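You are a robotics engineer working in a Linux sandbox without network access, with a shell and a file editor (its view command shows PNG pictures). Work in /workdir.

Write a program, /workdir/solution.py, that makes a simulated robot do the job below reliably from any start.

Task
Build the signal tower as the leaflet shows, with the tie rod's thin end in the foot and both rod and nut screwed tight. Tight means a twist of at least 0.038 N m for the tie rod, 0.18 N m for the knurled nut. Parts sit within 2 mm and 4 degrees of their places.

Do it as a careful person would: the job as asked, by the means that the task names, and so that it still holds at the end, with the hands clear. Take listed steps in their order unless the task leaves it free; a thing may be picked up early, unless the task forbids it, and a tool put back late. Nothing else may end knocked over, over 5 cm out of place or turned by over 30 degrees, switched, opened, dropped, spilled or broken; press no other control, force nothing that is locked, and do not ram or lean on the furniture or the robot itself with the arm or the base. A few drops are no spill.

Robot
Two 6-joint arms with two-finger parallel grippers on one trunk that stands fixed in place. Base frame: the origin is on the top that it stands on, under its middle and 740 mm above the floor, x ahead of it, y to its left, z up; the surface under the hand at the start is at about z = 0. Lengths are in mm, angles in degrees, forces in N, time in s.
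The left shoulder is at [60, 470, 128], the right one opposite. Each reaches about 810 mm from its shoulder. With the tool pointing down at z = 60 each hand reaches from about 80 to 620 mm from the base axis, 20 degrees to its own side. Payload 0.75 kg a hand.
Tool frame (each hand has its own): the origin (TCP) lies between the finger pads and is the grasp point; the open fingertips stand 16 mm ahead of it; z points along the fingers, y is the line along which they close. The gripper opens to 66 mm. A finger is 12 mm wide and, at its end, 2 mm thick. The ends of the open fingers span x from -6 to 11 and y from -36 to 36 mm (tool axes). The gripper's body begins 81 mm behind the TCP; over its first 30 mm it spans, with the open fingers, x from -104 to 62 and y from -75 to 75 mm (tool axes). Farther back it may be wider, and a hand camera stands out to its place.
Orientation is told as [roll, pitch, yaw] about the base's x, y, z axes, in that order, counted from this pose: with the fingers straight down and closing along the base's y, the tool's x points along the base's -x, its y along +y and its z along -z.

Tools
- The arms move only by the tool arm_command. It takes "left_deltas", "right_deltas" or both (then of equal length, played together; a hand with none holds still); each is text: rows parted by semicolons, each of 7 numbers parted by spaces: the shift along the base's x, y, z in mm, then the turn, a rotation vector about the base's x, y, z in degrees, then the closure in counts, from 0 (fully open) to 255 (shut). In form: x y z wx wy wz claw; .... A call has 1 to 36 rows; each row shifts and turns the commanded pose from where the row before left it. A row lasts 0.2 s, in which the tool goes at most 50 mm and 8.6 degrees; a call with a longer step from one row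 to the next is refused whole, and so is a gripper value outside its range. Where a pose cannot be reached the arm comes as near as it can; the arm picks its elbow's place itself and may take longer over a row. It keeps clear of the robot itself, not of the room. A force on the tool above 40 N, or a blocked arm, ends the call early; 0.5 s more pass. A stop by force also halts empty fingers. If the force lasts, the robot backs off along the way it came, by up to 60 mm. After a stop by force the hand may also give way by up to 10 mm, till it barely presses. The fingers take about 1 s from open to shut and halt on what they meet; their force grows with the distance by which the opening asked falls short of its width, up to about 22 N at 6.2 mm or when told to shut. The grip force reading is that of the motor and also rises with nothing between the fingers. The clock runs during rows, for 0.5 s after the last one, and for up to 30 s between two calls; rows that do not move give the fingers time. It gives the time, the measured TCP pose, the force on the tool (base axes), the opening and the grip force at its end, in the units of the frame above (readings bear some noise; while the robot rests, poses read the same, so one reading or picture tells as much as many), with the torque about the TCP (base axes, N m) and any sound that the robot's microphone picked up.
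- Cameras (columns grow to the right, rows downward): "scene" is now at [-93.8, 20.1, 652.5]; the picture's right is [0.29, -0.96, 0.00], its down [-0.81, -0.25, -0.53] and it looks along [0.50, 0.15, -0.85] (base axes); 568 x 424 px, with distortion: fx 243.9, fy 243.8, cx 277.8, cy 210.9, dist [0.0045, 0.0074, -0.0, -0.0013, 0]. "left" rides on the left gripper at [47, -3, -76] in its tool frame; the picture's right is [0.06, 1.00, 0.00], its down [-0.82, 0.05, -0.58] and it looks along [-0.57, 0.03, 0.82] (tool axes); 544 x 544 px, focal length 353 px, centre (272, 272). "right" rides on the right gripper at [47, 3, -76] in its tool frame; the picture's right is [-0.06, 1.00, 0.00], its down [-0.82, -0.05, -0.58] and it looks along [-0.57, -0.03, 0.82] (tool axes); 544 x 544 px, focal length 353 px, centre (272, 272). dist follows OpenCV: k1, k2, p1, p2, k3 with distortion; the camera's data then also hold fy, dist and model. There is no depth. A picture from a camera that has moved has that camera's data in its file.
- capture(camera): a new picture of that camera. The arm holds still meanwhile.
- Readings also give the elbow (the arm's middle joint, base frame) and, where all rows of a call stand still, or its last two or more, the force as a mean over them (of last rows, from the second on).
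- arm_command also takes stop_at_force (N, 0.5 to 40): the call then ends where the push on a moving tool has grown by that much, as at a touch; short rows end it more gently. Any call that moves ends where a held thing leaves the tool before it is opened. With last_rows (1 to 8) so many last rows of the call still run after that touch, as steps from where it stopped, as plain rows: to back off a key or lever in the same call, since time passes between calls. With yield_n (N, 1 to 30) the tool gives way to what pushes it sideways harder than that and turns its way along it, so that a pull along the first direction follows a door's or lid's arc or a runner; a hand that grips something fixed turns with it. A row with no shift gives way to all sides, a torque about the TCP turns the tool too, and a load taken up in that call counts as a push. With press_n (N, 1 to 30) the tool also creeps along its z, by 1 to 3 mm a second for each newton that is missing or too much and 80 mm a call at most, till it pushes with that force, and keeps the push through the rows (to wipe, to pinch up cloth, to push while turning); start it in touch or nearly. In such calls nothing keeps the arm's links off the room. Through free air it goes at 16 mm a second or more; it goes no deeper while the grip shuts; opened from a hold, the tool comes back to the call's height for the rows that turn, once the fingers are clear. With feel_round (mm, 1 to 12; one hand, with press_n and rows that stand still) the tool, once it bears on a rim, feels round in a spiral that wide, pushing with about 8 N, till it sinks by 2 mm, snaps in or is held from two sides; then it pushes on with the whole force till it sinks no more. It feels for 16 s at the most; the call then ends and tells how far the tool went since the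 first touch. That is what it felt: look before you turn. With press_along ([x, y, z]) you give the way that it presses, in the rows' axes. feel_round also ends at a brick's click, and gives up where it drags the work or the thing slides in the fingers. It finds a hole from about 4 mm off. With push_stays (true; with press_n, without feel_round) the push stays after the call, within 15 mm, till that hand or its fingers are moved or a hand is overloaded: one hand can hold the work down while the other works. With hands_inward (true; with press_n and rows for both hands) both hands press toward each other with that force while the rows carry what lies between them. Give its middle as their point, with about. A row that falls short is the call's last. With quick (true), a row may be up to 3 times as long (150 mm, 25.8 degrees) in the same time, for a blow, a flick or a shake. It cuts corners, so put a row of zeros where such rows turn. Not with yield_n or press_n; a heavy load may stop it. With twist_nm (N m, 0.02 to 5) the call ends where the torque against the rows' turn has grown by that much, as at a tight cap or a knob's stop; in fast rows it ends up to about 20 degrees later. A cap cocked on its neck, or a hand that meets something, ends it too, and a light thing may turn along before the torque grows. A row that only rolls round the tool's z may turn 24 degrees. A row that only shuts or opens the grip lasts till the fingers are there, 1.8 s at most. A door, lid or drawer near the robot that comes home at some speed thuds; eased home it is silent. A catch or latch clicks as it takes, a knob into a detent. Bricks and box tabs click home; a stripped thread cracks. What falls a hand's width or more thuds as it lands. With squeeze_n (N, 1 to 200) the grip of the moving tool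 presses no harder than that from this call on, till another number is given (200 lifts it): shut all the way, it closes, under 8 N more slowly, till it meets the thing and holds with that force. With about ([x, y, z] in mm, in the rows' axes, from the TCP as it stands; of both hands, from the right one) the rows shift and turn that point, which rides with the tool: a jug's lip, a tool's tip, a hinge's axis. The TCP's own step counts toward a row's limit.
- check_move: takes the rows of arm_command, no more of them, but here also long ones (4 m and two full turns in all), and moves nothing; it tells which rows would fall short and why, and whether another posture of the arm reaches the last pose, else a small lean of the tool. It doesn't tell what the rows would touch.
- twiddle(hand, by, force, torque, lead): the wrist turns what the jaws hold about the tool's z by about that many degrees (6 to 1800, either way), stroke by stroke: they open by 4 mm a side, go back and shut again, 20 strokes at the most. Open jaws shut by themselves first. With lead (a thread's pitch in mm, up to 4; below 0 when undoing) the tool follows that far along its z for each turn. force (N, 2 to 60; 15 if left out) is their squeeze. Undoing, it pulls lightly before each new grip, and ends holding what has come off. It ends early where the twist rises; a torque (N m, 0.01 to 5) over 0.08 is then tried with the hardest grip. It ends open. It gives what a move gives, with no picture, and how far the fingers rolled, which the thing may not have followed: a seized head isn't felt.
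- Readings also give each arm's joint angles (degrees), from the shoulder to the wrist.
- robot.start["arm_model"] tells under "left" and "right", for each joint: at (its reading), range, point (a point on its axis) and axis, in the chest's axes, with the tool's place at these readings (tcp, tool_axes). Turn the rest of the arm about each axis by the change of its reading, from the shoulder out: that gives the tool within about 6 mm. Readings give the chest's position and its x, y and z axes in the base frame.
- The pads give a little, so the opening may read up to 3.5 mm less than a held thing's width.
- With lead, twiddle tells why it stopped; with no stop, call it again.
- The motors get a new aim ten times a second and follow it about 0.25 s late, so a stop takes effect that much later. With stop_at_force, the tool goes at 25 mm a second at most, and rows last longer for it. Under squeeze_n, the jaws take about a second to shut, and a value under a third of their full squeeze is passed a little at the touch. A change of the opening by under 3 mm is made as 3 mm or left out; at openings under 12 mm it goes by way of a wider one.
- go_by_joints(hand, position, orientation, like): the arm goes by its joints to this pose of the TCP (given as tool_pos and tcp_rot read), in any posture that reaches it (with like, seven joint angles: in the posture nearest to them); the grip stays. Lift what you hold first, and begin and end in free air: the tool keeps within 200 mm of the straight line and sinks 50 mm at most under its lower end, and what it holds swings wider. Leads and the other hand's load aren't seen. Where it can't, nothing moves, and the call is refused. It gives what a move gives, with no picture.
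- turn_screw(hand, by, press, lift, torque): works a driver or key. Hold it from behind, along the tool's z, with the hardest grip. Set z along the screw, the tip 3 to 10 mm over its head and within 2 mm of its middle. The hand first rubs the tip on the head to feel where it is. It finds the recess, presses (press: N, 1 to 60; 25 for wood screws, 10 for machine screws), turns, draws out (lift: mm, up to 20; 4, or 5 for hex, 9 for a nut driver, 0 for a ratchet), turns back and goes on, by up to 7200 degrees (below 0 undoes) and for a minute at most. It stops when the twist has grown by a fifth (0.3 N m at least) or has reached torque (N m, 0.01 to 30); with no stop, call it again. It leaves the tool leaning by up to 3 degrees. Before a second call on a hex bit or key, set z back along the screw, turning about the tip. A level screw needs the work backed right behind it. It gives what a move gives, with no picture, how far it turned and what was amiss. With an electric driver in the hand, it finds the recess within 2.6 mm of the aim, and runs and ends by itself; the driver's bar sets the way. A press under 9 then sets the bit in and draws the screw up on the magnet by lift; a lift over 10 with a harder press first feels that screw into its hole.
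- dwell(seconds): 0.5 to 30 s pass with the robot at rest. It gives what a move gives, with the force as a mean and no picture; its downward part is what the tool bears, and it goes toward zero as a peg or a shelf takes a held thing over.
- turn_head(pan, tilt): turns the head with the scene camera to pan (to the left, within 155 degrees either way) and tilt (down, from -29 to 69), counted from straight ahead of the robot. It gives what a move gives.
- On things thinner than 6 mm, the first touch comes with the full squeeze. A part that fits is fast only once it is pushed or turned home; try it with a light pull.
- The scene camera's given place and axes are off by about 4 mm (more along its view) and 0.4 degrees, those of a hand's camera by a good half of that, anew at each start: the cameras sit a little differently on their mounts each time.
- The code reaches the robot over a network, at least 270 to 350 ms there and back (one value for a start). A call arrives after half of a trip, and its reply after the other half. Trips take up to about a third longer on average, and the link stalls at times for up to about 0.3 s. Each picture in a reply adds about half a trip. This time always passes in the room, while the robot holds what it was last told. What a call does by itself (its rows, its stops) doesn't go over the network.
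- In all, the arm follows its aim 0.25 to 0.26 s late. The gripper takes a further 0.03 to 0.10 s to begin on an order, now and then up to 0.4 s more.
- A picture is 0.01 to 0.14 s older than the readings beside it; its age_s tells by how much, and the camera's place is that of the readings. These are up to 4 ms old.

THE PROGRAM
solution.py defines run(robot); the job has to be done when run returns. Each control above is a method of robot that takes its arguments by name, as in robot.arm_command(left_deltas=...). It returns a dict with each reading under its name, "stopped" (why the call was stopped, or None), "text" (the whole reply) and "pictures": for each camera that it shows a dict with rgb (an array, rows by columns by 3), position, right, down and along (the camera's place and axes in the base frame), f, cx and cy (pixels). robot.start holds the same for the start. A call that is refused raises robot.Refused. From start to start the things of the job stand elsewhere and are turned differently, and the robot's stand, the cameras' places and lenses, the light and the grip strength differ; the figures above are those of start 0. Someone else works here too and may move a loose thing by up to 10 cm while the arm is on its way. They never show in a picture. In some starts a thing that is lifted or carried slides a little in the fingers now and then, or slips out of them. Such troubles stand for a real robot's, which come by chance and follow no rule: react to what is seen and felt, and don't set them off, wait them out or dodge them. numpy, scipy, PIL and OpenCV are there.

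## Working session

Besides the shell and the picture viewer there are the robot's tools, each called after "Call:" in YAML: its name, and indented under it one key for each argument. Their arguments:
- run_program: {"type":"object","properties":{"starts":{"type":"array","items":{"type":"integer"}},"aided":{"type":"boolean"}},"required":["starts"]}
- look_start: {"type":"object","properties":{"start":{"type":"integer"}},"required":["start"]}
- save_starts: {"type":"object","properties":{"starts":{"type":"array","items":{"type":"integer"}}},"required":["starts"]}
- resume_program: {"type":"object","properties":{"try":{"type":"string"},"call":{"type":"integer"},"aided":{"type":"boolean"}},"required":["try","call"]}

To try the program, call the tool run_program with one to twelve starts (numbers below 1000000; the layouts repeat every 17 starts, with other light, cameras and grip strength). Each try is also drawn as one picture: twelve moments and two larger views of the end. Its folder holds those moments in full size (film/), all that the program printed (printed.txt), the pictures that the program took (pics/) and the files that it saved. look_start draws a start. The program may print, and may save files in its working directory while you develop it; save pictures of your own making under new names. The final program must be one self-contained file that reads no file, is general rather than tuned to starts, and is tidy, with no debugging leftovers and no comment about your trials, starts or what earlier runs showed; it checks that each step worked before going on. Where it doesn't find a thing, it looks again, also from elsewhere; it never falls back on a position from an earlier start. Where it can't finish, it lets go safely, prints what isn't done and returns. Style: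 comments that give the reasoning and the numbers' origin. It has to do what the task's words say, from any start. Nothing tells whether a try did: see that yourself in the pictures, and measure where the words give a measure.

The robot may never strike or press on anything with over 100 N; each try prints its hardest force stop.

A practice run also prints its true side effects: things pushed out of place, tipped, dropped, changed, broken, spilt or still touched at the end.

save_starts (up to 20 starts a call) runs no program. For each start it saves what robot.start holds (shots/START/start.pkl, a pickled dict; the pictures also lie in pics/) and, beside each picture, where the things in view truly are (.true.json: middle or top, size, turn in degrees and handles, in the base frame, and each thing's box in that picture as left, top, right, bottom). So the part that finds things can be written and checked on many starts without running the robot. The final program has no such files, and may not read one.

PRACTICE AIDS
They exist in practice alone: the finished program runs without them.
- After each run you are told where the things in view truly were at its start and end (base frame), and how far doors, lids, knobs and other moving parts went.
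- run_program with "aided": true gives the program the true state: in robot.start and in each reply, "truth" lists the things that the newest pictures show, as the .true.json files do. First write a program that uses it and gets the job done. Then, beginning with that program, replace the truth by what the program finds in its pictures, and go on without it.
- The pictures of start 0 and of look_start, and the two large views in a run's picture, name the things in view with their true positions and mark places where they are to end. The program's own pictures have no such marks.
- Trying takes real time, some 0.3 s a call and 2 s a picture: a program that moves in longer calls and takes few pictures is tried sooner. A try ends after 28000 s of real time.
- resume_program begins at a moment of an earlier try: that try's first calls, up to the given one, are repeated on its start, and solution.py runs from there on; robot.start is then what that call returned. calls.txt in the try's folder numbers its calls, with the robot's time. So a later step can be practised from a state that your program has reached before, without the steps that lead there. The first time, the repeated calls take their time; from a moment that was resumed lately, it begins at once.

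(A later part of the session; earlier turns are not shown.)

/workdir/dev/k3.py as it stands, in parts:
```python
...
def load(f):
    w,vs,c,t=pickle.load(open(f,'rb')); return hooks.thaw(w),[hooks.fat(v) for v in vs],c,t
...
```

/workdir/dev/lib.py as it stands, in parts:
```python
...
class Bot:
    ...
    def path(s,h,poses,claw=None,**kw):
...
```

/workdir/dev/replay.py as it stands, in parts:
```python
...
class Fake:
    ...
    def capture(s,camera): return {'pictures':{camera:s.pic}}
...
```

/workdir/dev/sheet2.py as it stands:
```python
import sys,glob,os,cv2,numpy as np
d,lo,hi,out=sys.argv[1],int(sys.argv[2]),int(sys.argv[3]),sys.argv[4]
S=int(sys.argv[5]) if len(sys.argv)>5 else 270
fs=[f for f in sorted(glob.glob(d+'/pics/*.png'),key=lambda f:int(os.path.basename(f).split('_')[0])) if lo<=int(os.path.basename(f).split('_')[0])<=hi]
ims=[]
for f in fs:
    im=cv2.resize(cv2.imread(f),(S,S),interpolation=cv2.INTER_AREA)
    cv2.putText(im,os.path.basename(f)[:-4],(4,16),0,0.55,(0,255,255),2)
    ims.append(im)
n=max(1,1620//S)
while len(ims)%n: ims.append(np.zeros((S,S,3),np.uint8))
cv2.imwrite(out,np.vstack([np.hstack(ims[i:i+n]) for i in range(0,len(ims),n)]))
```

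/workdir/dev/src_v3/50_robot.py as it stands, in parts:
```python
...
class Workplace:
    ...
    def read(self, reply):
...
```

View /tmp/s1.png

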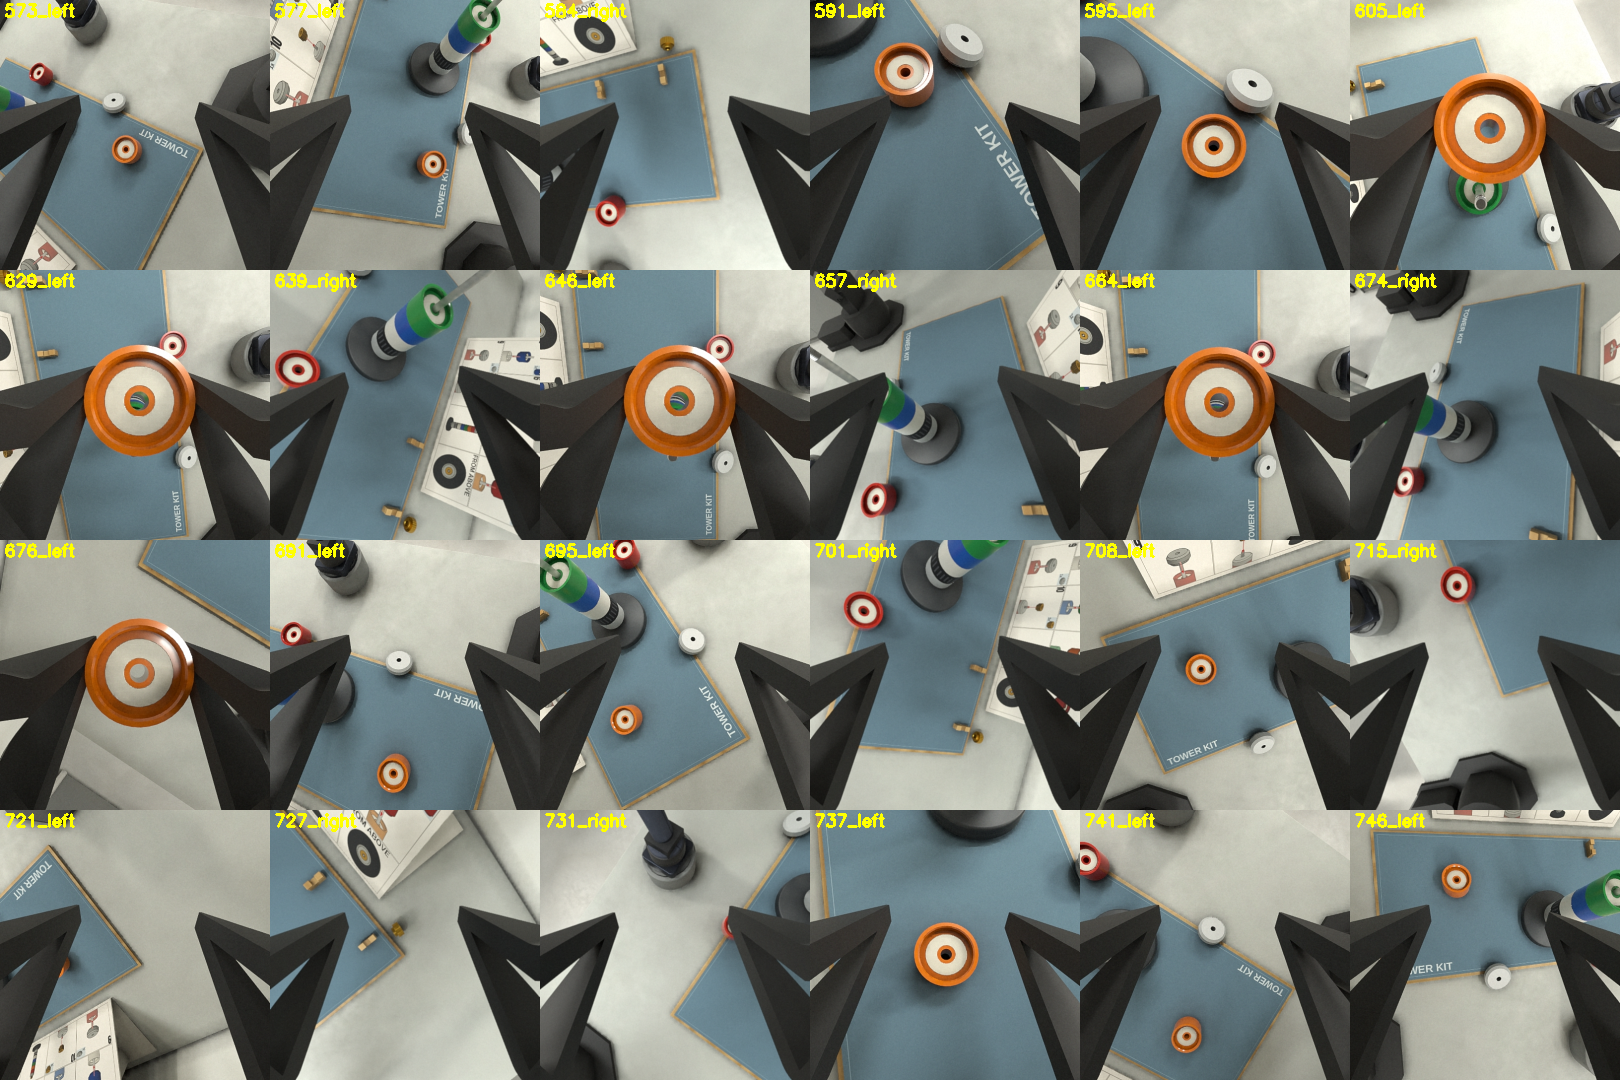

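View /tmp/s0.png

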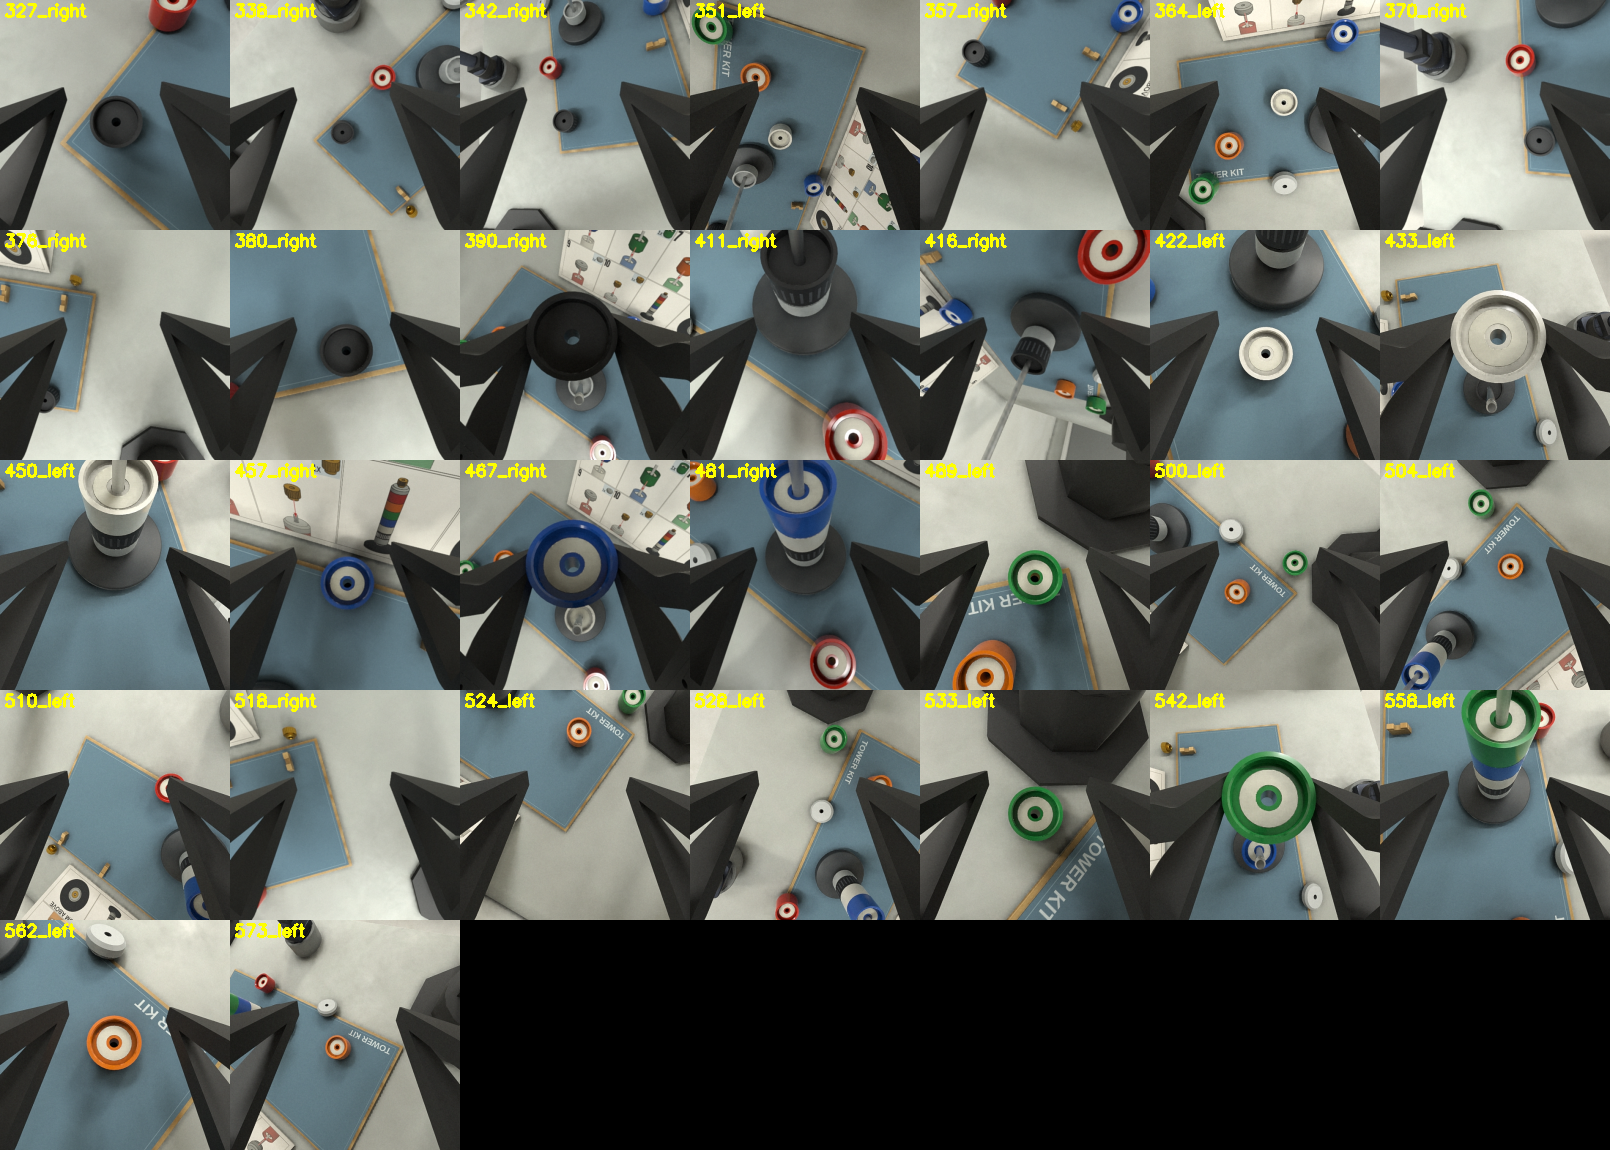

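View /workdir/runs/064_start3017/film.png

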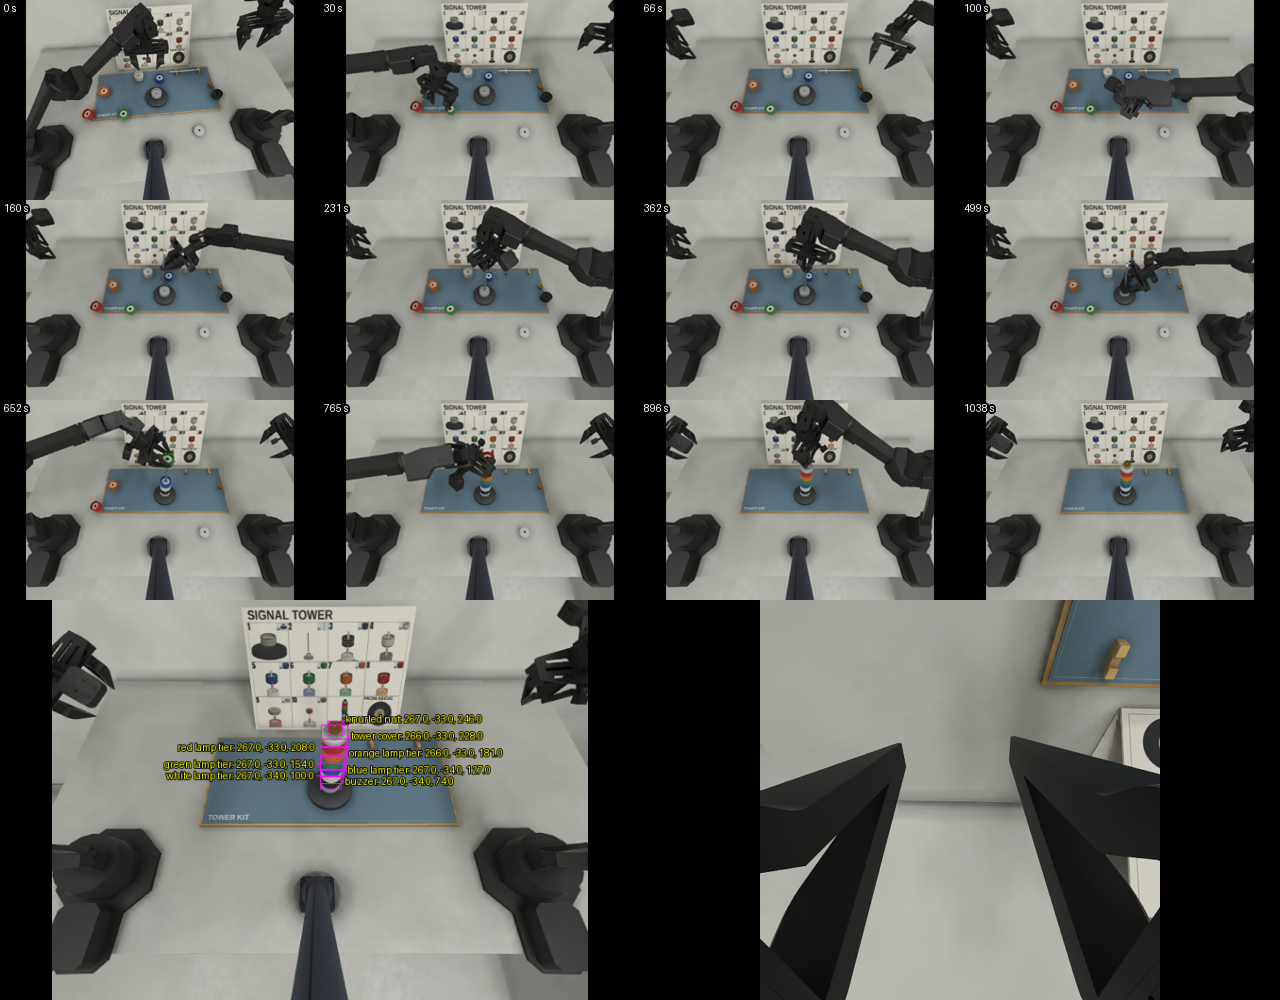

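View /workdir/start0/pics/000_scene.png

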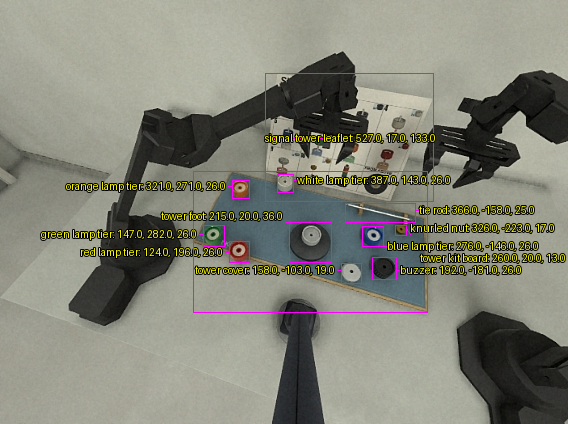

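```bash
cd /workdir && ls shots | head -3; f=$(ls shots/2000/pics/*scene*.true.json 2>/dev/null || ls shots/2000/*scene*.true.json); python3 -c "
import json,sys
d=json.load(open('$f'))
print(type(d))
for t in (d if isinstance(d,list) else d.get('things',d)): print(t if isinstance(d,list) else (t, d[t] if isinstance(t,str) else ''))
" | cut -c1-330 | head -20; for s in 3008; do cat runs/063_start$s/printed.txt; done; for d in runs/063_* runs/064_*; do cmp -s $d/solution.py solution.py && echo -n "same " || echo -n "DIFF($d) "; done
```

```text
0
1
10
<class 'dict'>
({'name': 'buzzer', 'centre': [189.0, -280.0, 26.0], 'size': [50.0, 50.0, 33.0], 'yaw': -32.0, 'tilt': 0, 'foot_top_z': [9.0, 42.0], 'box': [337, 203, 356, 222]}, '')
({'name': 'white lamp tier', 'centre': [325.0, 188.0, 26.0], 'size': [50.0, 50.0, 33.0], 'yaw': -174.0, 'tilt': 0, 'foot_top_z': [9.0, 42.0], 'box': [174, 192, 195, 211]}, '')
({'name': 'blue lamp tier', 'centre': [362.0, -169.0, 26.0], 'size': [50.0, 50.0, 33.0], 'yaw': 76.0, 'tilt': 0, 'foot_top_z': [9.0, 42.0], 'box': [288, 164, 304, 182]}, '')
({'name': 'green lamp tier', 'centre': [198.0, 194.0, 26.0], 'size': [50.0, 50.0, 33.0], 'yaw': -47.0, 'tilt': 0, 'foot_top_z': [9.0, 42.0], 'box': [173, 230, 194, 251]}, '')
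({'name': 'orange lamp tier', 'centre': [288.0, 307.0, 21.0], 'size': [50.0, 50.0, 33.0], 'yaw': 12.0, 'tilt': 16, 'foot_top_z': [-3.0, 45.0], 'box': [133, 211, 154, 230]}, '')
({'name': 'red lamp tier', 'centre': [241.0, 100.0, 26.0], 'size': [50.0, 50.0, 33.0], 'yaw': -113.0, 'tilt': 0, 'foot_top_z': [9.0, 42.0], 'box': [206, 211, 225, 230]}, '')
({'name': 'tower cover', 'centre': [161.0, 95.0, 16.0], 'size': [50.0, 50.0, 19.0], 'yaw': -111.0, 'tilt': 21, 'foot_top_z': [-5.0, 36.0], 'box': [212, 238, 231, 257]}, '')
({'name': 'tie rod', 'centre': [416.0, -208.0, 25.0], 'size': [8.0, 8.0, 204.0], 'yaw': 0.0, 'tilt': 90, 'foot_top_z': [20.0, 30.0], 'box': [274, 154, 333, 165]}, '')
({'name': 'knurled nut', 'centre': [268.0, -338.0, 17.0], 'size': [26.0, 26.0, 16.0], 'yaw': -119.0, 'tilt': 0, 'foot_top_z': [9.0, 25.0], 'box': [350, 185, 359, 193]}, '')
({'name': 'tower foot', 'centre': [265.0, -30.0, 36.0], 'size': [116.0, 116.0, 54.0], 'yaw': -90.0, 'tilt': 0, 'foot_top_z': [9.0, 63.0], 'box': [240, 191, 278, 225]}, '')
({'name': 'tower kit board', 'centre': [310.0, -30.0, 13.0], 'size': [640.0, 280.0, 25.0], 'yaw': -90.0, 'tilt': 0, 'foot_top_z': [0.0, 25.0], 'box': [151, 149, 368, 259]}, '')
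({'name': 'signal tower leaflet', 'centre': [567.0, -30.0, 133.0], 'size': [420.0, 193.0, 265.0], 'yaw': -90.0, 'tilt': 0, 'foot_top_z': [0.0, 265.0], 'box': [176, 48, 308, 169]}, '')
The tower is built.
The rod took a twist of 0.100 N m.
The nut took a twist of 0.245 N m.
same same same same same same same same same same same same same same same same same 
```

```bash
cd /workdir && ls dev | tr '\n' ' '; echo; ls runs | tr '\n' ' '; echo; ls runs/050_* -d | head -1 | xargs ls; grep -n "mark\|def trace\|def keep" src/*.py | head; grep -rn "def mark" -A25 src dev/*.py | head -60
```

```text
D.pkl G.pkl __pycache__ audit.py build.sh c1.py c2.py c3.py c4.py c5.py c6.py d0.py d1.py d2.py d3.py d4.py d5.py d6.py d7.py d8.py d9.py e1.py e2.py e3.py e4.py e5.py e6.py e7.py e8.py e9.py e_desc.py e_t1.py e_t2.py ed.py entry_q.pkl faults.json faults.py final.py final.sh g1.py go.py h1.py harness.py hooks.py j1.py j2.py j3.py k1.py k2.py k3.py k4.py k5.py k6.py k7.py kin.py leaf_all.png lib.py lint.py lp.py m1.py mont.py n1.py n2.py n3.py n4.py o1.py o2.py old_job.py p1.py p2.py p3.py p4.py p5.py pic.py plot.py q1.py q10.py q2.py q3.py q4.py q5.py q6.py q7.py q8.py q9.py r1.py r2.py r3.py r4.py r5.py replay.py rerun.py resume.txt rods s1.py s2.py s3.py s4.py s5.py s6.py s7.py s8.py s9.py sheet2.py show.py solution_v1.py src_v2 src_v3 stub.sh t1.py t2.py t3.py t4.py t5.py t6.py t7.py t8.py t9.py tower.py v0.py v1.py v10.py v7.py v8.py v9.py vis0.py w1.py w2.py w3.py w4.py w5.py w6.py w7.py w8.py x1.py x2.py x3.py x4.py 
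002_start1 003_start1 004_start1 006_start1 006_start13 007_start6 008_start0 009_start0 010_start0 011_start0 012_start0 013_start0 014_start0 015_start0 016_start0 017_start0 018_start0 019_start0 020_start0 021_start0 022_start0 023_start0 024_start0 025_start0 026_start0 027_start0 028_start10 028_start5 029_start0 029_start1 029_start2 029_start3 029_start4 029_start6 029_start7 029_start8 030_start1 030_start11 030_start12 030_start13 030_start14 030_start15 030_start16 030_start7 030_start9 031_start0 031_start10 031_start3 031_start5 032_start18 032_start19 032_start21 032_start23 032_start24 032_start25 032_start26 032_start28 032_start29 032_start31 032_start33 032_start5 033_start18 034_start18 035_start18 036_start39 036_start45 037_start34 037_start36 037_start37 037_start38 037_start40 037_start43 037_start44 037_start47 037_start49 037_start50 037_start52 037_start58 038_start34 038_start36 038_start37 038_start38 038_start43 038_start44 038_start47 038_start49 039_start34 039_start37 039_start43 039_start44 039_start49 039_start50 039_start52 039_start58 040_start103 040_start207 040_start311 040_start415 040_start519 040_start623 040_start727 040_start831 041_start311 041_start53 041_start55 041_start57 041_start63 041_start65 041_start727 041_start831 042_start29 042_start311 042_start34 042_start39 043_start60 043_start61 043_start62 043_start64 043_start66 043_start67 043_start68 043_start69 044_start70 044_start71 044_start72 044_start73 044_start74 044_start75 045_start78 045_start79 045_start80 045_start81 045_start82 045_start83 045_start84 045_start85 046_start83 046_start86 046_start87 046_start88 046_start89 046_start90 047_start86 047_start87 047_start91 047_start92 047_start93 047_start94 047_start95 048_start86 048_start87 048_start91 048_start93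 048_start94 048_start95 048_start96 048_start97 049_start100 049_start101 049_start102 049_start104 049_start105 049_start91 049_start98 049_start99 050_start106 050_start107 050_start108 050_start109 050_start110 050_start111 050_start112 050_start113 051_start113 051_start27 052_start113 052_start27 052_start29 053_start113 053_start27 053_start29 054_start27 055_start27 056_start27 057_start27 058_start27 059_start113 059_start27 059_start29 063_start3001 063_start3002 063_start3003 063_start3004 063_start3005 063_start3006 063_start3007 063_start3008 064_start3009 064_start3010 064_start3011 064_start3012 064_start3013 064_start3014 064_start3015 064_start3016 064_start3017 
calls.txt
film
film.png
log.pkl
pics
printed.txt
solution.py
state_blue.pkl
state_buzzer.pkl
state_cover.pkl
state_green.pkl
state_nut.pkl
state_orange.pkl
state_prepared.pkl
state_red.pkl
state_rod.pkl
state_white.pkl
trace.txt
view_0098_tip.pkl
view_0111_tip.pkl
view_0116_tip.pkl
view_0126_rod_screw.pkl
view_0331_buzzer_over.pkl
view_0349_buzzer_after.pkl
view_0401_white_over.pkl
view_0415_white_after.pkl
view_0430_blue_over.pkl
view_0444_blue_after.pkl
view_0459_green_over.pkl
view_0477_green_after.pkl
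view_0492_orange_over.pkl
view_0507_orange_after.pkl
view_0521_red_over.pkl
view_0534_red_after.pkl
view_0549_cover_over.pkl
view_0564_cover_after.pkl
view_0578_nut_over.pkl
view_0591_nut_after.pkl
view_0597_nut_screw.pkl
src/10_base.py:19:from hooks import trace, keep, mark  # dev
src/37_find.py:171:        marks = np.r_[-7, -4.5, -2, 2, 4.5, np.linspace(7, ROD.height - 7, 30), ROD.height + np.array([-4.5, -2, 2, 4.5, 7])]
src/37_find.py:173:        points = ends[:, :1] + marks[:, None] * way
src/37_find.py:179:        return (stripe * self.view.sees(pixels)) @ np.sign(marks * (ROD.height - marks)) / len(marks)
src/50_robot.py:29:        self.landmark = None                # the foot, as long as nothing has touched it
src/50_robot.py:126:        marks = np.r_[0, np.cumsum(speeds)] / speeds.sum() * travelled[-1]
src/50_robot.py:127:        qs = np.stack([np.interp(marks, travelled, column) for column in qs.T], 1)
src/50_robot.py:237:            if self.landmark is None or name not in TOWER:
src/50_robot.py:241:        sighting = register(background, arm.expect_camera(view.q)[1], self.room.board, self.landmark, self.rng)
src/60_survey.py:97:            if self.landmark is None and len(arm.sightings) >= 4 and target is foot:
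dev/hooks.py:32:def mark(w,name):
dev/hooks.py-33-    r=S['robot']
dev/hooks.py-34-    if r is None: return
dev/hooks.py-35-    u=frozen(w); u.call=r.n+S['n']; pickle.dump(u,open(f'state_{name}.pkl','wb')); trace('==== CHECKPOINT',name)
```

```bash
cd /workdir && python3 dev/sheet2.py runs/064_start3010 80 215 /tmp/s2.png 270; python3 dev/sheet2.py runs/064_start3016 80 215 /tmp/s3.png 270; ls runs/064_start3010/pics | grep png | tr '\n' ' ' | cut -c1-900; echo;  ls runs/064_start3016/pics | grep png | tr '\n' ' ' | cut -c1-900
```

```text
000_left.png 000_right.png 000_scene.png 009_scene.png 014_left.png 020_left.png 025_left.png 030_left.png 035_left.png 041_left.png 046_left.png 054_right.png 059_right.png 064_right.png 069_right.png 074_right.png 079_right.png 084_right.png 091_right.png 096_right.png 102_right.png 114_right.png 119_right.png 124_right.png 128_right.png 136_left.png 145_right.png 158_left.png 161_right.png 167_left.png 169_right.png 173_left.png 175_right.png 186_left.png 383_right.png 393_right.png 405_right.png 413_left.png 426_left.png 442_left.png 449_right.png 459_right.png 471_right.png 478_left.png 489_left.png 493_left.png 501_right.png 508_left.png 516_right.png 522_left.png 528_left.png 536_left.png 540_left.png 547_right.png 553_left.png 564_left.png 578_left.png 584_left.png 593_left.png 603_left.png 610_left.png 615_left.png 625_left.png 637_left.png 644_right.png 653_right.png 671_right.

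000_left.png 000_right.png 000_scene.png 010_scene.png 015_left.png 020_left.png 025_left.png 030_left.png 035_left.png 040_left.png 045_left.png 053_right.png 058_right.png 063_right.png 068_right.png 073_right.png 078_right.png 083_right.png 091_right.png 096_right.png 102_right.png 118_left.png 120_right.png 131_left.png 133_right.png 137_left.png 139_right.png 151_left.png 370_right.png 380_right.png 397_right.png 405_left.png 409_left.png 419_left.png 437_left.png 443_left.png 453_left.png 467_left.png 471_left.png 481_left.png 496_left.png 502_left.png 511_left.png 526_left.png 530_left.png 539_left.png 556_left.png 563_right.png 574_right.png 587_right.png 592_right.png 603_right.png 608_right.png 618_right.png 638_right.png 646_left.png 
```

```bash
cd /workdir && cat dev/hooks.py; cat dev/harness.py | head -90; python3 - <<'EOF'
import pickle,sys
sys.path.insert(0,'dev')
L=pickle.load(open('runs/049_start100/log.pkl','rb'))
print(type(L),len(L)); e=L[150]; print(type(e), [type(x) for x in e] if isinstance(e,(list,tuple)) else e.keys())
EOF
```

```text
import pickle, copy, numpy as np, os
np.set_printoptions(precision=1,suppress=True,linewidth=200)
S=dict(robot=None,file=None,n=0)
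def trace(*a):
    r=S['robot']
    if r is None: 
        if S.get('print'): print(*a)
        return
    if S['file'] is None: S['file']=open('trace.txt','w',buffering=1)
    t=[l[2]['time_s'] for l in r.log[-4:] if 'time_s' in l[2]]
    print(f"[{r.n+S['n']} {t[-1] if t else 0:.0f}]",*a,file=S['file'])
def slim(v):
    if v is None: return None
    v=copy.copy(v); v.image=None; v.__dict__.pop('edge_maps',None); v.__dict__.pop('hsv',None); return v
def fat(v):
    import cv2
    if v is not None and 'rgb' in v.__dict__: v.raw=v.__dict__.pop('rgb'); v.cast=np.ones(3,'f4')
    if v is not None and v.image is None: v.image=cv2.GaussianBlur(np.sqrt(v.rgb/255),(0,0),0.8)
    return v
def frozen(w,light=False):
    u=copy.copy(w); u.robot=None; u.mishaps=None; u.seen_in={} if light else {k:slim(v) for k,v in w.seen_in.items()}; u.open_views={} if light else {k:slim(v) for k,v in w.open_views.items()}; u.reply={k:v for k,v in w.reply.items() if k!='pictures'}; return u
def thaw(w):
    import tower as t
    for v in [*w.seen_in.values(),*w.open_views.values()]: fat(v)
    w.parts={n:t.Part(t.SHAPES[n],p.pose) for n,p in w.parts.items()}
    for a in w.arms:
        if a.load: a.load=t.Part(t.SHAPES[[n for n in t.SHAPES if n not in w.built][0]],a.load.pose)
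    return w
def keep(w,views,name):
    r=S['robot']
    if r is not None: pickle.dump((frozen(w,True),[slim(v) for v in views]),open(f"view_{r.n+S['n']:04d}_{name}.pkl",'wb'))
def mark(w,name):
    r=S['robot']
    if r is None: return
    u=frozen(w); u.call=r.n+S['n']; pickle.dump(u,open(f'state_{name}.pkl','wb')); trace('==== CHECKPOINT',name)
import pickle, sys, os, time, traceback, copy
sys.path.insert(0,'/workdir/dev')
import numpy as np
np.set_printoptions(precision=2,suppress=True,linewidth=200)
class Proxy:
    def __init__(s,robot):
        s._r=robot; s.start=robot.start; s.Refused=robot.Refused; s.n=0; s.log=[('start',{},s._slim(robot.start))]
    def _slim(s,r):
        r=dict(r)
        if r.get('pictures'): r['pictures']={k:{a:b for a,b in v.items() if a!='rgb'} for k,v in r['pictures'].items()}
        return r
    def __getattr__(s,name):
        if name.startswith('__'): raise AttributeError(name)
        def f(**kw):
            r=getattr(s._r,name)(**kw); s.n+=1; s.log.append((name,kw,s._slim(r))); return r
        return f
    def save(s): pickle.dump(s.log,open('log.pkl','wb'))
def truth(robot):
    t=robot.start['truth']; t=t['things'] if isinstance(t,dict) else t
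    return {x['name']:x for x in t}
def checkpoint(w,name):
    r=w.robot; w.robot=None
    try: pickle.dump(w,open(f'state_{name}.pkl','wb'))
    finally: w.robot=r
    print('CHECKPOINT',name,'call',r.n,'t',w.reply['time_s'])
def restore(path,robot):
    w=pickle.load(open(path,'rb')); w.robot=robot; return w
def keep(w,view,name):
    v=copy.copy(view); v.image=None; v.rgb=np.clip(v.rgb.round(),0,255).astype('u1'); pickle.dump((v,[copy.deepcopy(a) for a in w.arms]),open(f'view_{name}.pkl','wb'))
def reshape(w):
    import tower as t
    for n,(sh,P) in list(getattr(w,'parts',{}).items()):
        w.parts[n]=(t.ROD if 'rod' in n else t.NUT if 'nut' in n else t.COVER if 'cover' in n else t.BUZZER if 'buzz' in n else t.TIER,P)
    for a,(sh,I) in list(w.loads.items()):
        w.loads[a]=({204:t.ROD,16:t.NUT,19:t.COVER}.get(int(sh.height),t.TIER if len(sh.rings)==7 else t.BUZZER),I)
    return w
def say(w,arm,tag=''):
    from tower import origin
    r=w.reply; print(f"[{w.robot.n} t={r['time_s']}] {tag}",'tcp',origin(arm.tool()),'cmd-read',origin(arm.command)-np.array(r[arm.name+'_tool_pos']),'F',r[arm.name+'_wrist_force'],'M',r[arm.name+'_moment'],'gap',arm.gap,r['stopped'] or '')
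def extra(r):
    return ' | '.join(l for l in r['text'].split('\n') if not any(l.startswith(k) for k in ('left_','right_','chest','head','time_s')))[:600]
<class 'list'> 209
<class 'tuple'> [<class 'str'>, <class 'dict'>, <class 'dict'>]
```

```bash
cd /workdir && cat > dev/ra.py <<'EOF'
import pickle,sys,glob,re,os,numpy as np
sys.path.insert(0,'dev')
def things(r):
    t=r.get('truth')
    if not t: return {}
    t=t['things'] if isinstance(t,dict) else t
    return {x['name']:x for x in t}
for d in sorted(glob.glob('runs/04[1-9]_*')+glob.glob('runs/05*')):
    if not os.path.exists(d+'/log.pkl'): continue
    try: L=pickle.load(open(d+'/log.pkl','rb'))
    except Exception as e: continue
    seq=[];foot=[]
    for i,(n,kw,r) in enumerate(L):
        if n!='capture': continue
        T=things(r)
        if 'tower foot' in T: foot.append(T['tower foot']['yaw'])
        x=T.get('tie rod')
        if x and x.get('tilt',0)<10 and 140<x['centre'][2]<162:
            s=(x['centre'][2],x['yaw'],foot[-1] if foot else None)
            if not seq or seq[-1]!=s: seq.append(s)
    if not seq: continue
    tw=re.findall(r'rod took a twist of ([\d.]+)',open(d+'/printed.txt').read())
    pre=[s for s in seq if s[0]>153]; post=[s for s in seq if s[0]<=153]
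    print(d[5:],'pre',pre[-1:],'post',post[:1],post[-1:],tw)
EOF
python3 dev/ra.py
```

```text
041_start311 pre [(156.0, -170.0, -90.0)] post [(150.0, -170.0, -90.0)] [(150.0, -170.0, -90.0)] []
041_start53 pre [(156.0, -166.0, -90.0)] post [(150.0, -167.0, -92.0)] [(150.0, -167.0, -92.0)] []
041_start55 pre [(156.0, -166.0, -90.0)] post [(150.0, 179.0, -90.0)] [(150.0, 179.0, -90.0)] []
041_start57 pre [(156.0, -171.0, -90.0)] post [(150.0, -171.0, -91.0)] [(150.0, -171.0, -91.0)] []
041_start63 pre [(156.0, -165.0, -90.0)] post [(150.0, -165.0, -90.0)] [(150.0, -165.0, -90.0)] []
041_start65 pre [(156.0, -165.0, -90.0)] post [(150.0, -165.0, -90.0)] [(150.0, -165.0, -90.0)] []
041_start727 pre [(156.0, -169.0, -90.0)] post [(150.0, -169.0, -90.0)] [(150.0, -169.0, -90.0)] []
041_start831 pre [(156.0, -164.0, -90.0)] post [(150.0, 179.0, -91.0)] [(150.0, 179.0, -91.0)] []
043_start60 pre [(156.0, -165.0, -90.0)] post [] [] []
043_start62 pre [(156.0, 119.0, -90.0)] post [] [] []
043_start64 pre [(156.0, 177.0, -90.0)] post [] [] []
043_start66 pre [(156.0, -48.0, -90.0)] post [] [] []
043_start67 pre [(156.0, -170.0, -90.0)] post [] [] []
043_start69 pre [(156.0, -166.0, -90.0)] post [] [] []
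045_start78 pre [(156.0, -141.0, -90.0)] post [(150.0, -140.0, -90.0)] [(150.0, -140.0, -90.0)] []
045_start79 pre [(156.0, 104.0, -90.0)] post [(150.0, 103.0, -91.0)] [(150.0, 103.0, -91.0)] []
045_start80 pre [(156.0, -165.0, -90.0)] post [(150.0, -165.0, -90.0)] [(150.0, -165.0, -90.0)] []
045_start81 pre [(156.0, -19.0, -90.0)] post [(150.0, -20.0, -90.0)] [(150.0, -20.0, -90.0)] []
045_start82 pre [(156.0, -166.0, -90.0)] post [(150.0, 178.0, -91.0)] [(150.0, 178.0, -91.0)] []
045_start84 pre [(156.0, -170.0, -90.0)] post [(150.0, -170.0, -90.0)] [(150.0, -169.0, -90.0)] []
045_start85 pre [(156.0, -171.0, -90.0)] post [(150.0, -171.0, -90.0)] [(150.0, -171.0, -90.0)] []
046_start83 pre [(156.0, -165.0, -90.0)] post [] [] []
046_start88 pre [(156.0, -130.0, -90.0)] post [] [] []
046_start89 pre [(156.0, 164.0, -90.0)] post [] [] []
046_start90 pre [(156.0, -170.0, -90.0)] post [] [] []
047_start92 pre [(156.0, -171.0, -90.0)] post [] [] []
047_start95 pre [(156.0, -135.0, -90.0)] post [] [] []
048_start86 pre [(156.0, -159.0, -90.0)] post [] [] []
048_start93 pre [(156.0, -134.0, -90.0)] post [] [] []
048_start94 pre [(156.0, 42.0, -90.0)] post [] [] []
048_start95 pre [(156.0, -166.0, -90.0)] post [] [] []
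048_start96 pre [(156.0, -170.0, -90.0)] post [] [] []
048_start97 pre [(156.0, -136.0, -90.0)] post [] [] []
049_start100 pre [(156.0, -177.0, -90.0)] post [] [] []
049_start101 pre [(156.0, 159.0, -90.0)] post [] [] []
049_start104 pre [(156.0, -60.0, -90.0)] post [] [] []
049_start105 pre [(156.0, -160.0, -90.0)] post [] [] []
049_start91 pre [(156.0, -19.0, -90.0)] post [] [] []
049_start98 pre [(156.0, -94.0, -90.0)] post [] [] []
049_start99 pre [(156.0, 135.0, -90.0)] post [] [] []
050_start106 pre [(156.0, -166.0, -90.0)] post [(150.0, -166.0, -90.0)] [(150.0, -166.0, -90.0)] []
050_start107 pre [(156.0, -170.0, -90.0)] post [(150.0, -170.0, -90.0)] [(150.0, -170.0, -90.0)] []
050_start108 pre [(156.0, -171.0, -90.0)] post [(150.0, -174.0, -94.0)] [(150.0, -174.0, -94.0)] []
050_start109 pre [(156.0, -170.0, -90.0)] post [(150.0, -170.0, -90.0)] [(150.0, -170.0, -90.0)] []
050_start110 pre [(156.0, -164.0, -90.0)] post [(150.0, -167.0, -94.0)] [(150.0, -167.0, -94.0)] []
050_start111 pre [(156.0, -170.0, -90.0)] post [(150.0, -170.0, -90.0)] [(150.0, -170.0, -90.0)] []
050_start112 pre [(156.0, -170.0, -90.0)] post [(150.0, -165.0, -90.0)] [(150.0, -165.0, -90.0)] []
050_start113 pre [(156.0, -165.0, -90.0)] post [(150.0, -165.0, -90.0)] [(150.0, -165.0, -90.0)] []
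051_start113 pre [(156.0, -164.0, -90.0)] post [] [] []
051_start27 pre [(156.0, -170.0, -90.0)] post [] [] []
052_start113 pre [(156.0, -165.0, -90.0)] post [] [] []
052_start27 pre [(156.0, -166.0, -90.0)] post [] [] []
052_start29 pre [(156.0, -165.0, -90.0)] post [] [] []
```

```bash
cd /workdir && cp solution.py dev/solution_final.py && for s in 3009 3010 3016 3017; do python3 - <<EOF
L=[l.split() for l in open('runs/064_start$s/calls.txt')]
c=[int(l[0]) for l in L if l[3]=='capture']
for a,b in zip(c,c[1:]):
    if b-a>60: print($s,'last capture before screwing',a,'next',b); break
EOF
done
cat > solution.py <<'EOF'
def run(robot):
    for camera in ("left", "right", "scene"):
        t = robot.capture(camera=camera)["truth"]
        t = t["things"] if isinstance(t, dict) else t
        for x in t:
            if x["name"] in ("tie rod", "tower foot"):
                print(camera, x["name"], x["centre"], x["yaw"], x["tilt"])
EOF
```

```text
3009 last capture before screwing 122 next 229
3010 last capture before screwing 156 next 341
3016 last capture before screwing 123 next 327
3017 last capture before screwing 118 next 298
```

Call:
resume_program:
  try: "064_start3010"
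  call: 156
  aided: true

```text
start 3010: the program ran to its end; ended at 273 s after 3 calls; force stops 0; side effects: none; picture: runs/065_start3010/film.png
truly, at the start (base frame, mm): buzzer middle [105.0, -297.0, 26.0], turned 37.0 degrees; white lamp tier middle [338.0, 148.0, 26.0], turned 173.0 degrees; blue lamp tier middle [194.0, -135.0, 26.0], turned -170.0 degrees; green lamp tier middle [99.0, 318.0, 26.0], turned 65.0 degrees; orange lamp tier middle [207.0, 284.0, 26.0], turned 143.0 degrees; red lamp tier middle [72.0, 212.0, 26.0], turned 149.0 degrees; tower cover middle [53.0, -123.0, 14.0], turned -169.0 degrees; tie rod middle [316.0, -158.0, 25.0], turned 0.0 degrees; knurled nut middle [188.0, -252.0, 17.0], turned 0.0 degrees
truly, at the end (base frame, mm): buzzer middle [105.0, -297.0, 26.0], turned 37.0 degrees; white lamp tier middle [338.0, 148.0, 26.0], turned 173.0 degrees; blue lamp tier middle [194.0, -135.0, 26.0], turned -170.0 degrees; green lamp tier middle [99.0, 318.0, 26.0], turned 65.0 degrees; orange lamp tier middle [207.0, 284.0, 26.0], turned 143.0 degrees; red lamp tier middle [72.0, 212.0, 26.0], turned 149.0 degrees; tower cover middle [53.0, -123.0, 14.0], turned -169.0 degrees; tie rod middle [165.0, 20.0, 156.0], turned 135.0 degrees; knurled nut middle [188.0, -252.0, 17.0], turned 0.0 degrees; tower foot middle [165.0, 20.0, 36.0], turned -90.0 degrees; tower kit board middle [210.0, 20.0, 13.0], turned -90.0 degrees; signal tower leaflet middle [481.0, 26.0, 133.0], turned -90.0 degrees
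left tie rod [165.0, 20.0, 156.0] 135.0 0
left tower foot [165.0, 20.0, 36.0] -90.0 0
right tie rod [165.0, 20.0, 156.0] 135.0 0
right tower foot [165.0, 20.0, 36.0] -90.0 0
scene tie rod [165.0, 20.0, 156.0] 135.0 0
scene tower foot [165.0, 20.0, 36.0] -90.0 0
```

Call:
resume_program:
  try: "064_start3016"
  call: 123
  aided: true

```text
start 3016: the program ran to its end; ended at 217 s after 3 calls; force stops 0; side effects: none; picture: runs/066_start3016/film.png
truly, at the start (base frame, mm): buzzer middle [131.0, -288.0, 26.0], turned -103.0 degrees; white lamp tier middle [305.0, 132.0, 26.0], turned -18.0 degrees; blue lamp tier middle [338.0, 5.0, 26.0], turned 179.0 degrees; green lamp tier middle [133.0, 320.0, 26.0], turned 135.0 degrees; orange lamp tier middle [308.0, 377.0, 17.0], turned 165.0 degrees; red lamp tier middle [145.0, 229.0, 26.0], turned 64.0 degrees; tower cover middle [180.0, -161.0, 19.0], turned 165.0 degrees; tie rod middle [366.0, -158.0, 25.0], turned 0.0 degrees; knurled nut middle [331.0, -248.0, 17.0], turned 95.0 degrees; signal tower leaflet middle [529.0, 0.0, 133.0], turned -90.0 degrees; tower kit board middle [260.0, 20.0, 13.0], turned -90.0 degrees; tower foot middle [215.0, 20.0, 36.0], turned -90.0 degrees
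truly, at the end (base frame, mm): buzzer middle [131.0, -288.0, 26.0], turned -103.0 degrees; white lamp tier middle [305.0, 132.0, 26.0], turned -18.0 degrees; blue lamp tier middle [338.0, 5.0, 26.0], turned 179.0 degrees; green lamp tier middle [133.0, 320.0, 26.0], turned 135.0 degrees; orange lamp tier middle [308.0, 377.0, 17.0], turned 165.0 degrees; red lamp tier middle [145.0, 229.0, 26.0], turned 64.0 degrees; tower cover middle [180.0, -161.0, 19.0], turned 165.0 degrees; tie rod middle [215.0, 20.0, 156.0], turned -170.0 degrees; knurled nut middle [331.0, -248.0, 17.0], turned 95.0 degrees; tower foot middle [215.0, 20.0, 36.0], turned -90.0 degrees; tower kit board middle [260.0, 20.0, 13.0], turned -90.0 degrees; signal tower leaflet middle [529.0, 0.0, 133.0], turned -90.0 degrees
left tie rod [215.0, 20.0, 156.0] -170.0 0
left tower foot [215.0, 20.0, 36.0] -90.0 0
right tie rod [215.0, 20.0, 156.0] -170.0 0
right tower foot [215.0, 20.0, 36.0] -90.0 0
scene tie rod [215.0, 20.0, 156.0] -170.0 0
scene tower foot [215.0, 20.0, 36.0] -90.0 0
```

Call:
resume_program:
  try: "064_start3017"
  call: 118
  aided: true

```text
start 3017: the program ran to its end; ended at 210 s after 3 calls; force stops 0; side effects: none; picture: runs/067_start3017/film.png
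truly, at the start (base frame, mm): buzzer middle [245.0, -339.0, 26.0], turned 90.0 degrees; white lamp tier middle [400.0, 57.0, 26.0], turned -14.0 degrees; blue lamp tier middle [374.0, -56.0, 26.0], turned 50.0 degrees; green lamp tier middle [179.0, 135.0, 26.0], turned 101.0 degrees; orange lamp tier middle [316.0, 238.0, 26.0], turned 77.0 degrees; red lamp tier middle [197.0, 304.0, 22.0], turned 24.0 degrees; tower cover middle [72.0, -209.0, 10.0], turned -49.0 degrees; tie rod middle [416.0, -208.0, 25.0], turned 0.0 degrees; knurled nut middle [313.0, -328.0, 17.0], turned 97.0 degrees; tower foot middle [265.0, -30.0, 36.0], turned -90.0 degrees; tower kit board middle [310.0, -30.0, 13.0], turned -90.0 degrees; signal tower leaflet middle [575.0, -30.0, 133.0], turned -90.0 degrees
truly, at the end (base frame, mm): buzzer middle [245.0, -339.0, 26.0], turned 90.0 degrees; white lamp tier middle [400.0, 57.0, 26.0], turned -14.0 degrees; blue lamp tier middle [374.0, -56.0, 26.0], turned 50.0 degrees; green lamp tier middle [179.0, 135.0, 26.0], turned 101.0 degrees; orange lamp tier middle [316.0, 238.0, 26.0], turned 77.0 degrees; red lamp tier middle [197.0, 304.0, 22.0], turned 24.0 degrees; tower cover middle [72.0, -209.0, 10.0], turned -49.0 degrees; tie rod middle [265.0, -30.0, 156.0], turned -164.0 degrees; knurled nut middle [313.0, -328.0, 17.0], turned 97.0 degrees; tower foot middle [265.0, -30.0, 36.0], turned -90.0 degrees; tower kit board middle [310.0, -30.0, 13.0], turned -90.0 degrees; signal tower leaflet middle [575.0, -30.0, 133.0], turned -90.0 degrees
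left tie rod [265.0, -30.0, 156.0] -164.0 0
left tower foot [265.0, -30.0, 36.0] -90.0 0
right tie rod [265.0, -30.0, 156.0] -164.0 0
right tower foot [265.0, -30.0, 36.0] -90.0 0
scene tie rod [265.0, -30.0, 156.0] -164.0 0
scene tower foot [265.0, -30.0, 36.0] -90.0 0
```

```bash
cd /workdir && sed -n 120,330p runs/064_start3016/calls.txt | awk '{printf "%s:%.1f%s ", $1, $2-p, ($4=="arm_command"?"":"["$4"]"); p=$2}' | fold -w 220; echo; cat dev/stub.sh; cat dev/go.py | head -60; cat dev/resume.txt; grep -n "THREAD\|^HOLE\|ROD_TOP" src/35_kit.py
```

```text
120:213.1 121:1.0[go_by_joints] 122:1.3[dwell] 123:0.3[capture] 124:2.5 125:1.6 126:1.1[go_by_joints] 127:1.4 128:2.6 129:1.3 130:1.2 131:1.1[go_by_joints] 132:1.9 133:4.0 134:1.4 135:4.1 136:1.2 137:1.3 138:1.2 139:1.3 
140:1.2 141:1.2 142:1.3 143:1.2 144:1.0[go_by_joints] 145:1.4 146:4.5 147:1.6 148:4.0 149:1.2 150:1.2 151:1.2 152:1.3 153:1.2 154:1.0[go_by_joints] 155:1.7 156:4.0 157:1.8 158:4.1 159:1.4 160:4.1 161:1.4 162:4.0 163:1.4 
164:4.1 165:1.4 166:4.0 167:1.4 168:4.1 169:1.5 170:4.0 171:1.4 172:4.1 173:1.6 174:4.0 175:1.2 176:1.4 177:1.2 178:1.0[go_by_joints] 179:1.4 180:5.3 181:1.5 182:4.2 183:1.1 184:1.0 185:1.1 186:1.0 187:1.1 188:1.0 189:1.
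2 190:1.0 191:1.0 192:1.1 193:1.0 194:1.0 195:1.1 196:1.0 197:1.0 198:1.5 199:1.0 200:1.0 201:1.0 202:1.1 203:1.0 204:1.0 205:1.0 206:1.2 207:1.0 208:1.0 209:1.2 210:1.0 211:1.0 212:1.1 213:1.1 214:1.2 215:1.3 216:1.1 21
7:1.0 218:1.0 219:1.1 220:1.0 221:1.1 222:1.0 223:1.0 224:1.0 225:1.3 226:1.0 227:1.0 228:1.1 229:1.0 230:1.1 231:1.1 232:1.0 233:1.0 234:1.1 235:1.1 236:1.1 237:1.1 238:1.0 239:1.3 240:1.0 241:1.1 242:1.0 243:1.2 244:1.
1 245:1.1 246:1.2 247:1.2 248:1.4 249:4.2 250:1.0 251:1.2 252:1.0 253:1.1 254:1.0 255:1.0 256:1.1 257:1.0 258:1.1 259:1.0 260:1.0 261:1.0 262:1.1 263:1.0 264:1.1 265:1.3 266:1.0[go_by_joints] 267:1.5 268:1.0 269:1.0 270:
1.1 271:1.0 272:1.2 273:1.1 274:1.0 275:1.1 276:1.0 277:1.1 278:1.0 279:1.1 280:1.0 281:1.1 282:1.0 283:1.1 284:1.0 285:1.0 286:1.0 287:1.0 288:1.1 289:1.0 290:1.0 291:1.0 292:1.0 293:1.1 294:1.0 295:1.1 296:1.2 297:1.1 
298:1.1 299:1.2 300:1.1 301:1.0 302:1.1 303:1.0 304:1.1 305:1.0 306:1.0 307:1.0 308:1.1 309:1.0 310:1.1 311:1.0 312:1.0 313:1.0 314:1.0 315:1.1 316:1.3 317:1.6 318:2.9 319:1.4 320:1.9 321:3.8 322:1.0[go_by_joints] 323:2.
1 324:3.2 325:1.1[go_by_joints] 326:1.3[dwell] 327:0.3[capture] 328:4.7 329:2.3 330:2.1 
#!/bin/bash
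cd /workdir; sh dev/build.sh; printf "import sys; sys.path.insert(0,'/workdir/dev')\nfrom go import run\n" > solution.py
import os
os.environ['OMP_NUM_THREADS']='1'; os.environ['OPENBLAS_NUM_THREADS']='1'
from harness import *
import hooks, tower, faults
faults.install()
def run(robot):
    robot=Proxy(robot); hooks.S['robot']=robot; t0=time.process_time()
    try:
        if robot.start['time_s']>0:
            w=hooks.thaw(pickle.load(open(open('/workdir/dev/resume.txt').read().strip(),'rb'))); w.robot=robot; w.mishaps=(tower.Failed,robot.Refused,ValueError); w.__dict__.setdefault("twists",{}); hooks.S['n']=w.call; w.read(robot.start)
        else:
            w=tower.Job(robot); w.persist(w.prepare); hooks.mark(w,'prepared')
        try: w.build()
        except faults.Stop: print('STOP',w.built,w.reply['time_s']); return
        except w.mishaps as e: print('GIVING UP',e); hooks.trace(traceback.format_exc())
        w.withdraw(); print('END',len(w.done),{k:round(float(v),3) for k,v in w.twists.items()},w.reply['time_s'],'cpu',round(time.process_time()-t0))
    except Exception as e:
        print('FAILED',repr(e)); hooks.trace(traceback.format_exc())
    finally: robot.save()
/workdir/runs/038_start43/state_cover.pkl
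34:HOLE = 47.6                                     # height of the floor in which the foot's thread begins
35:ROD_TOP = SEATS["rod"] + ROD.height
36:THREAD = 6.0                                    # both threads run down by six turns of 1 mm
```

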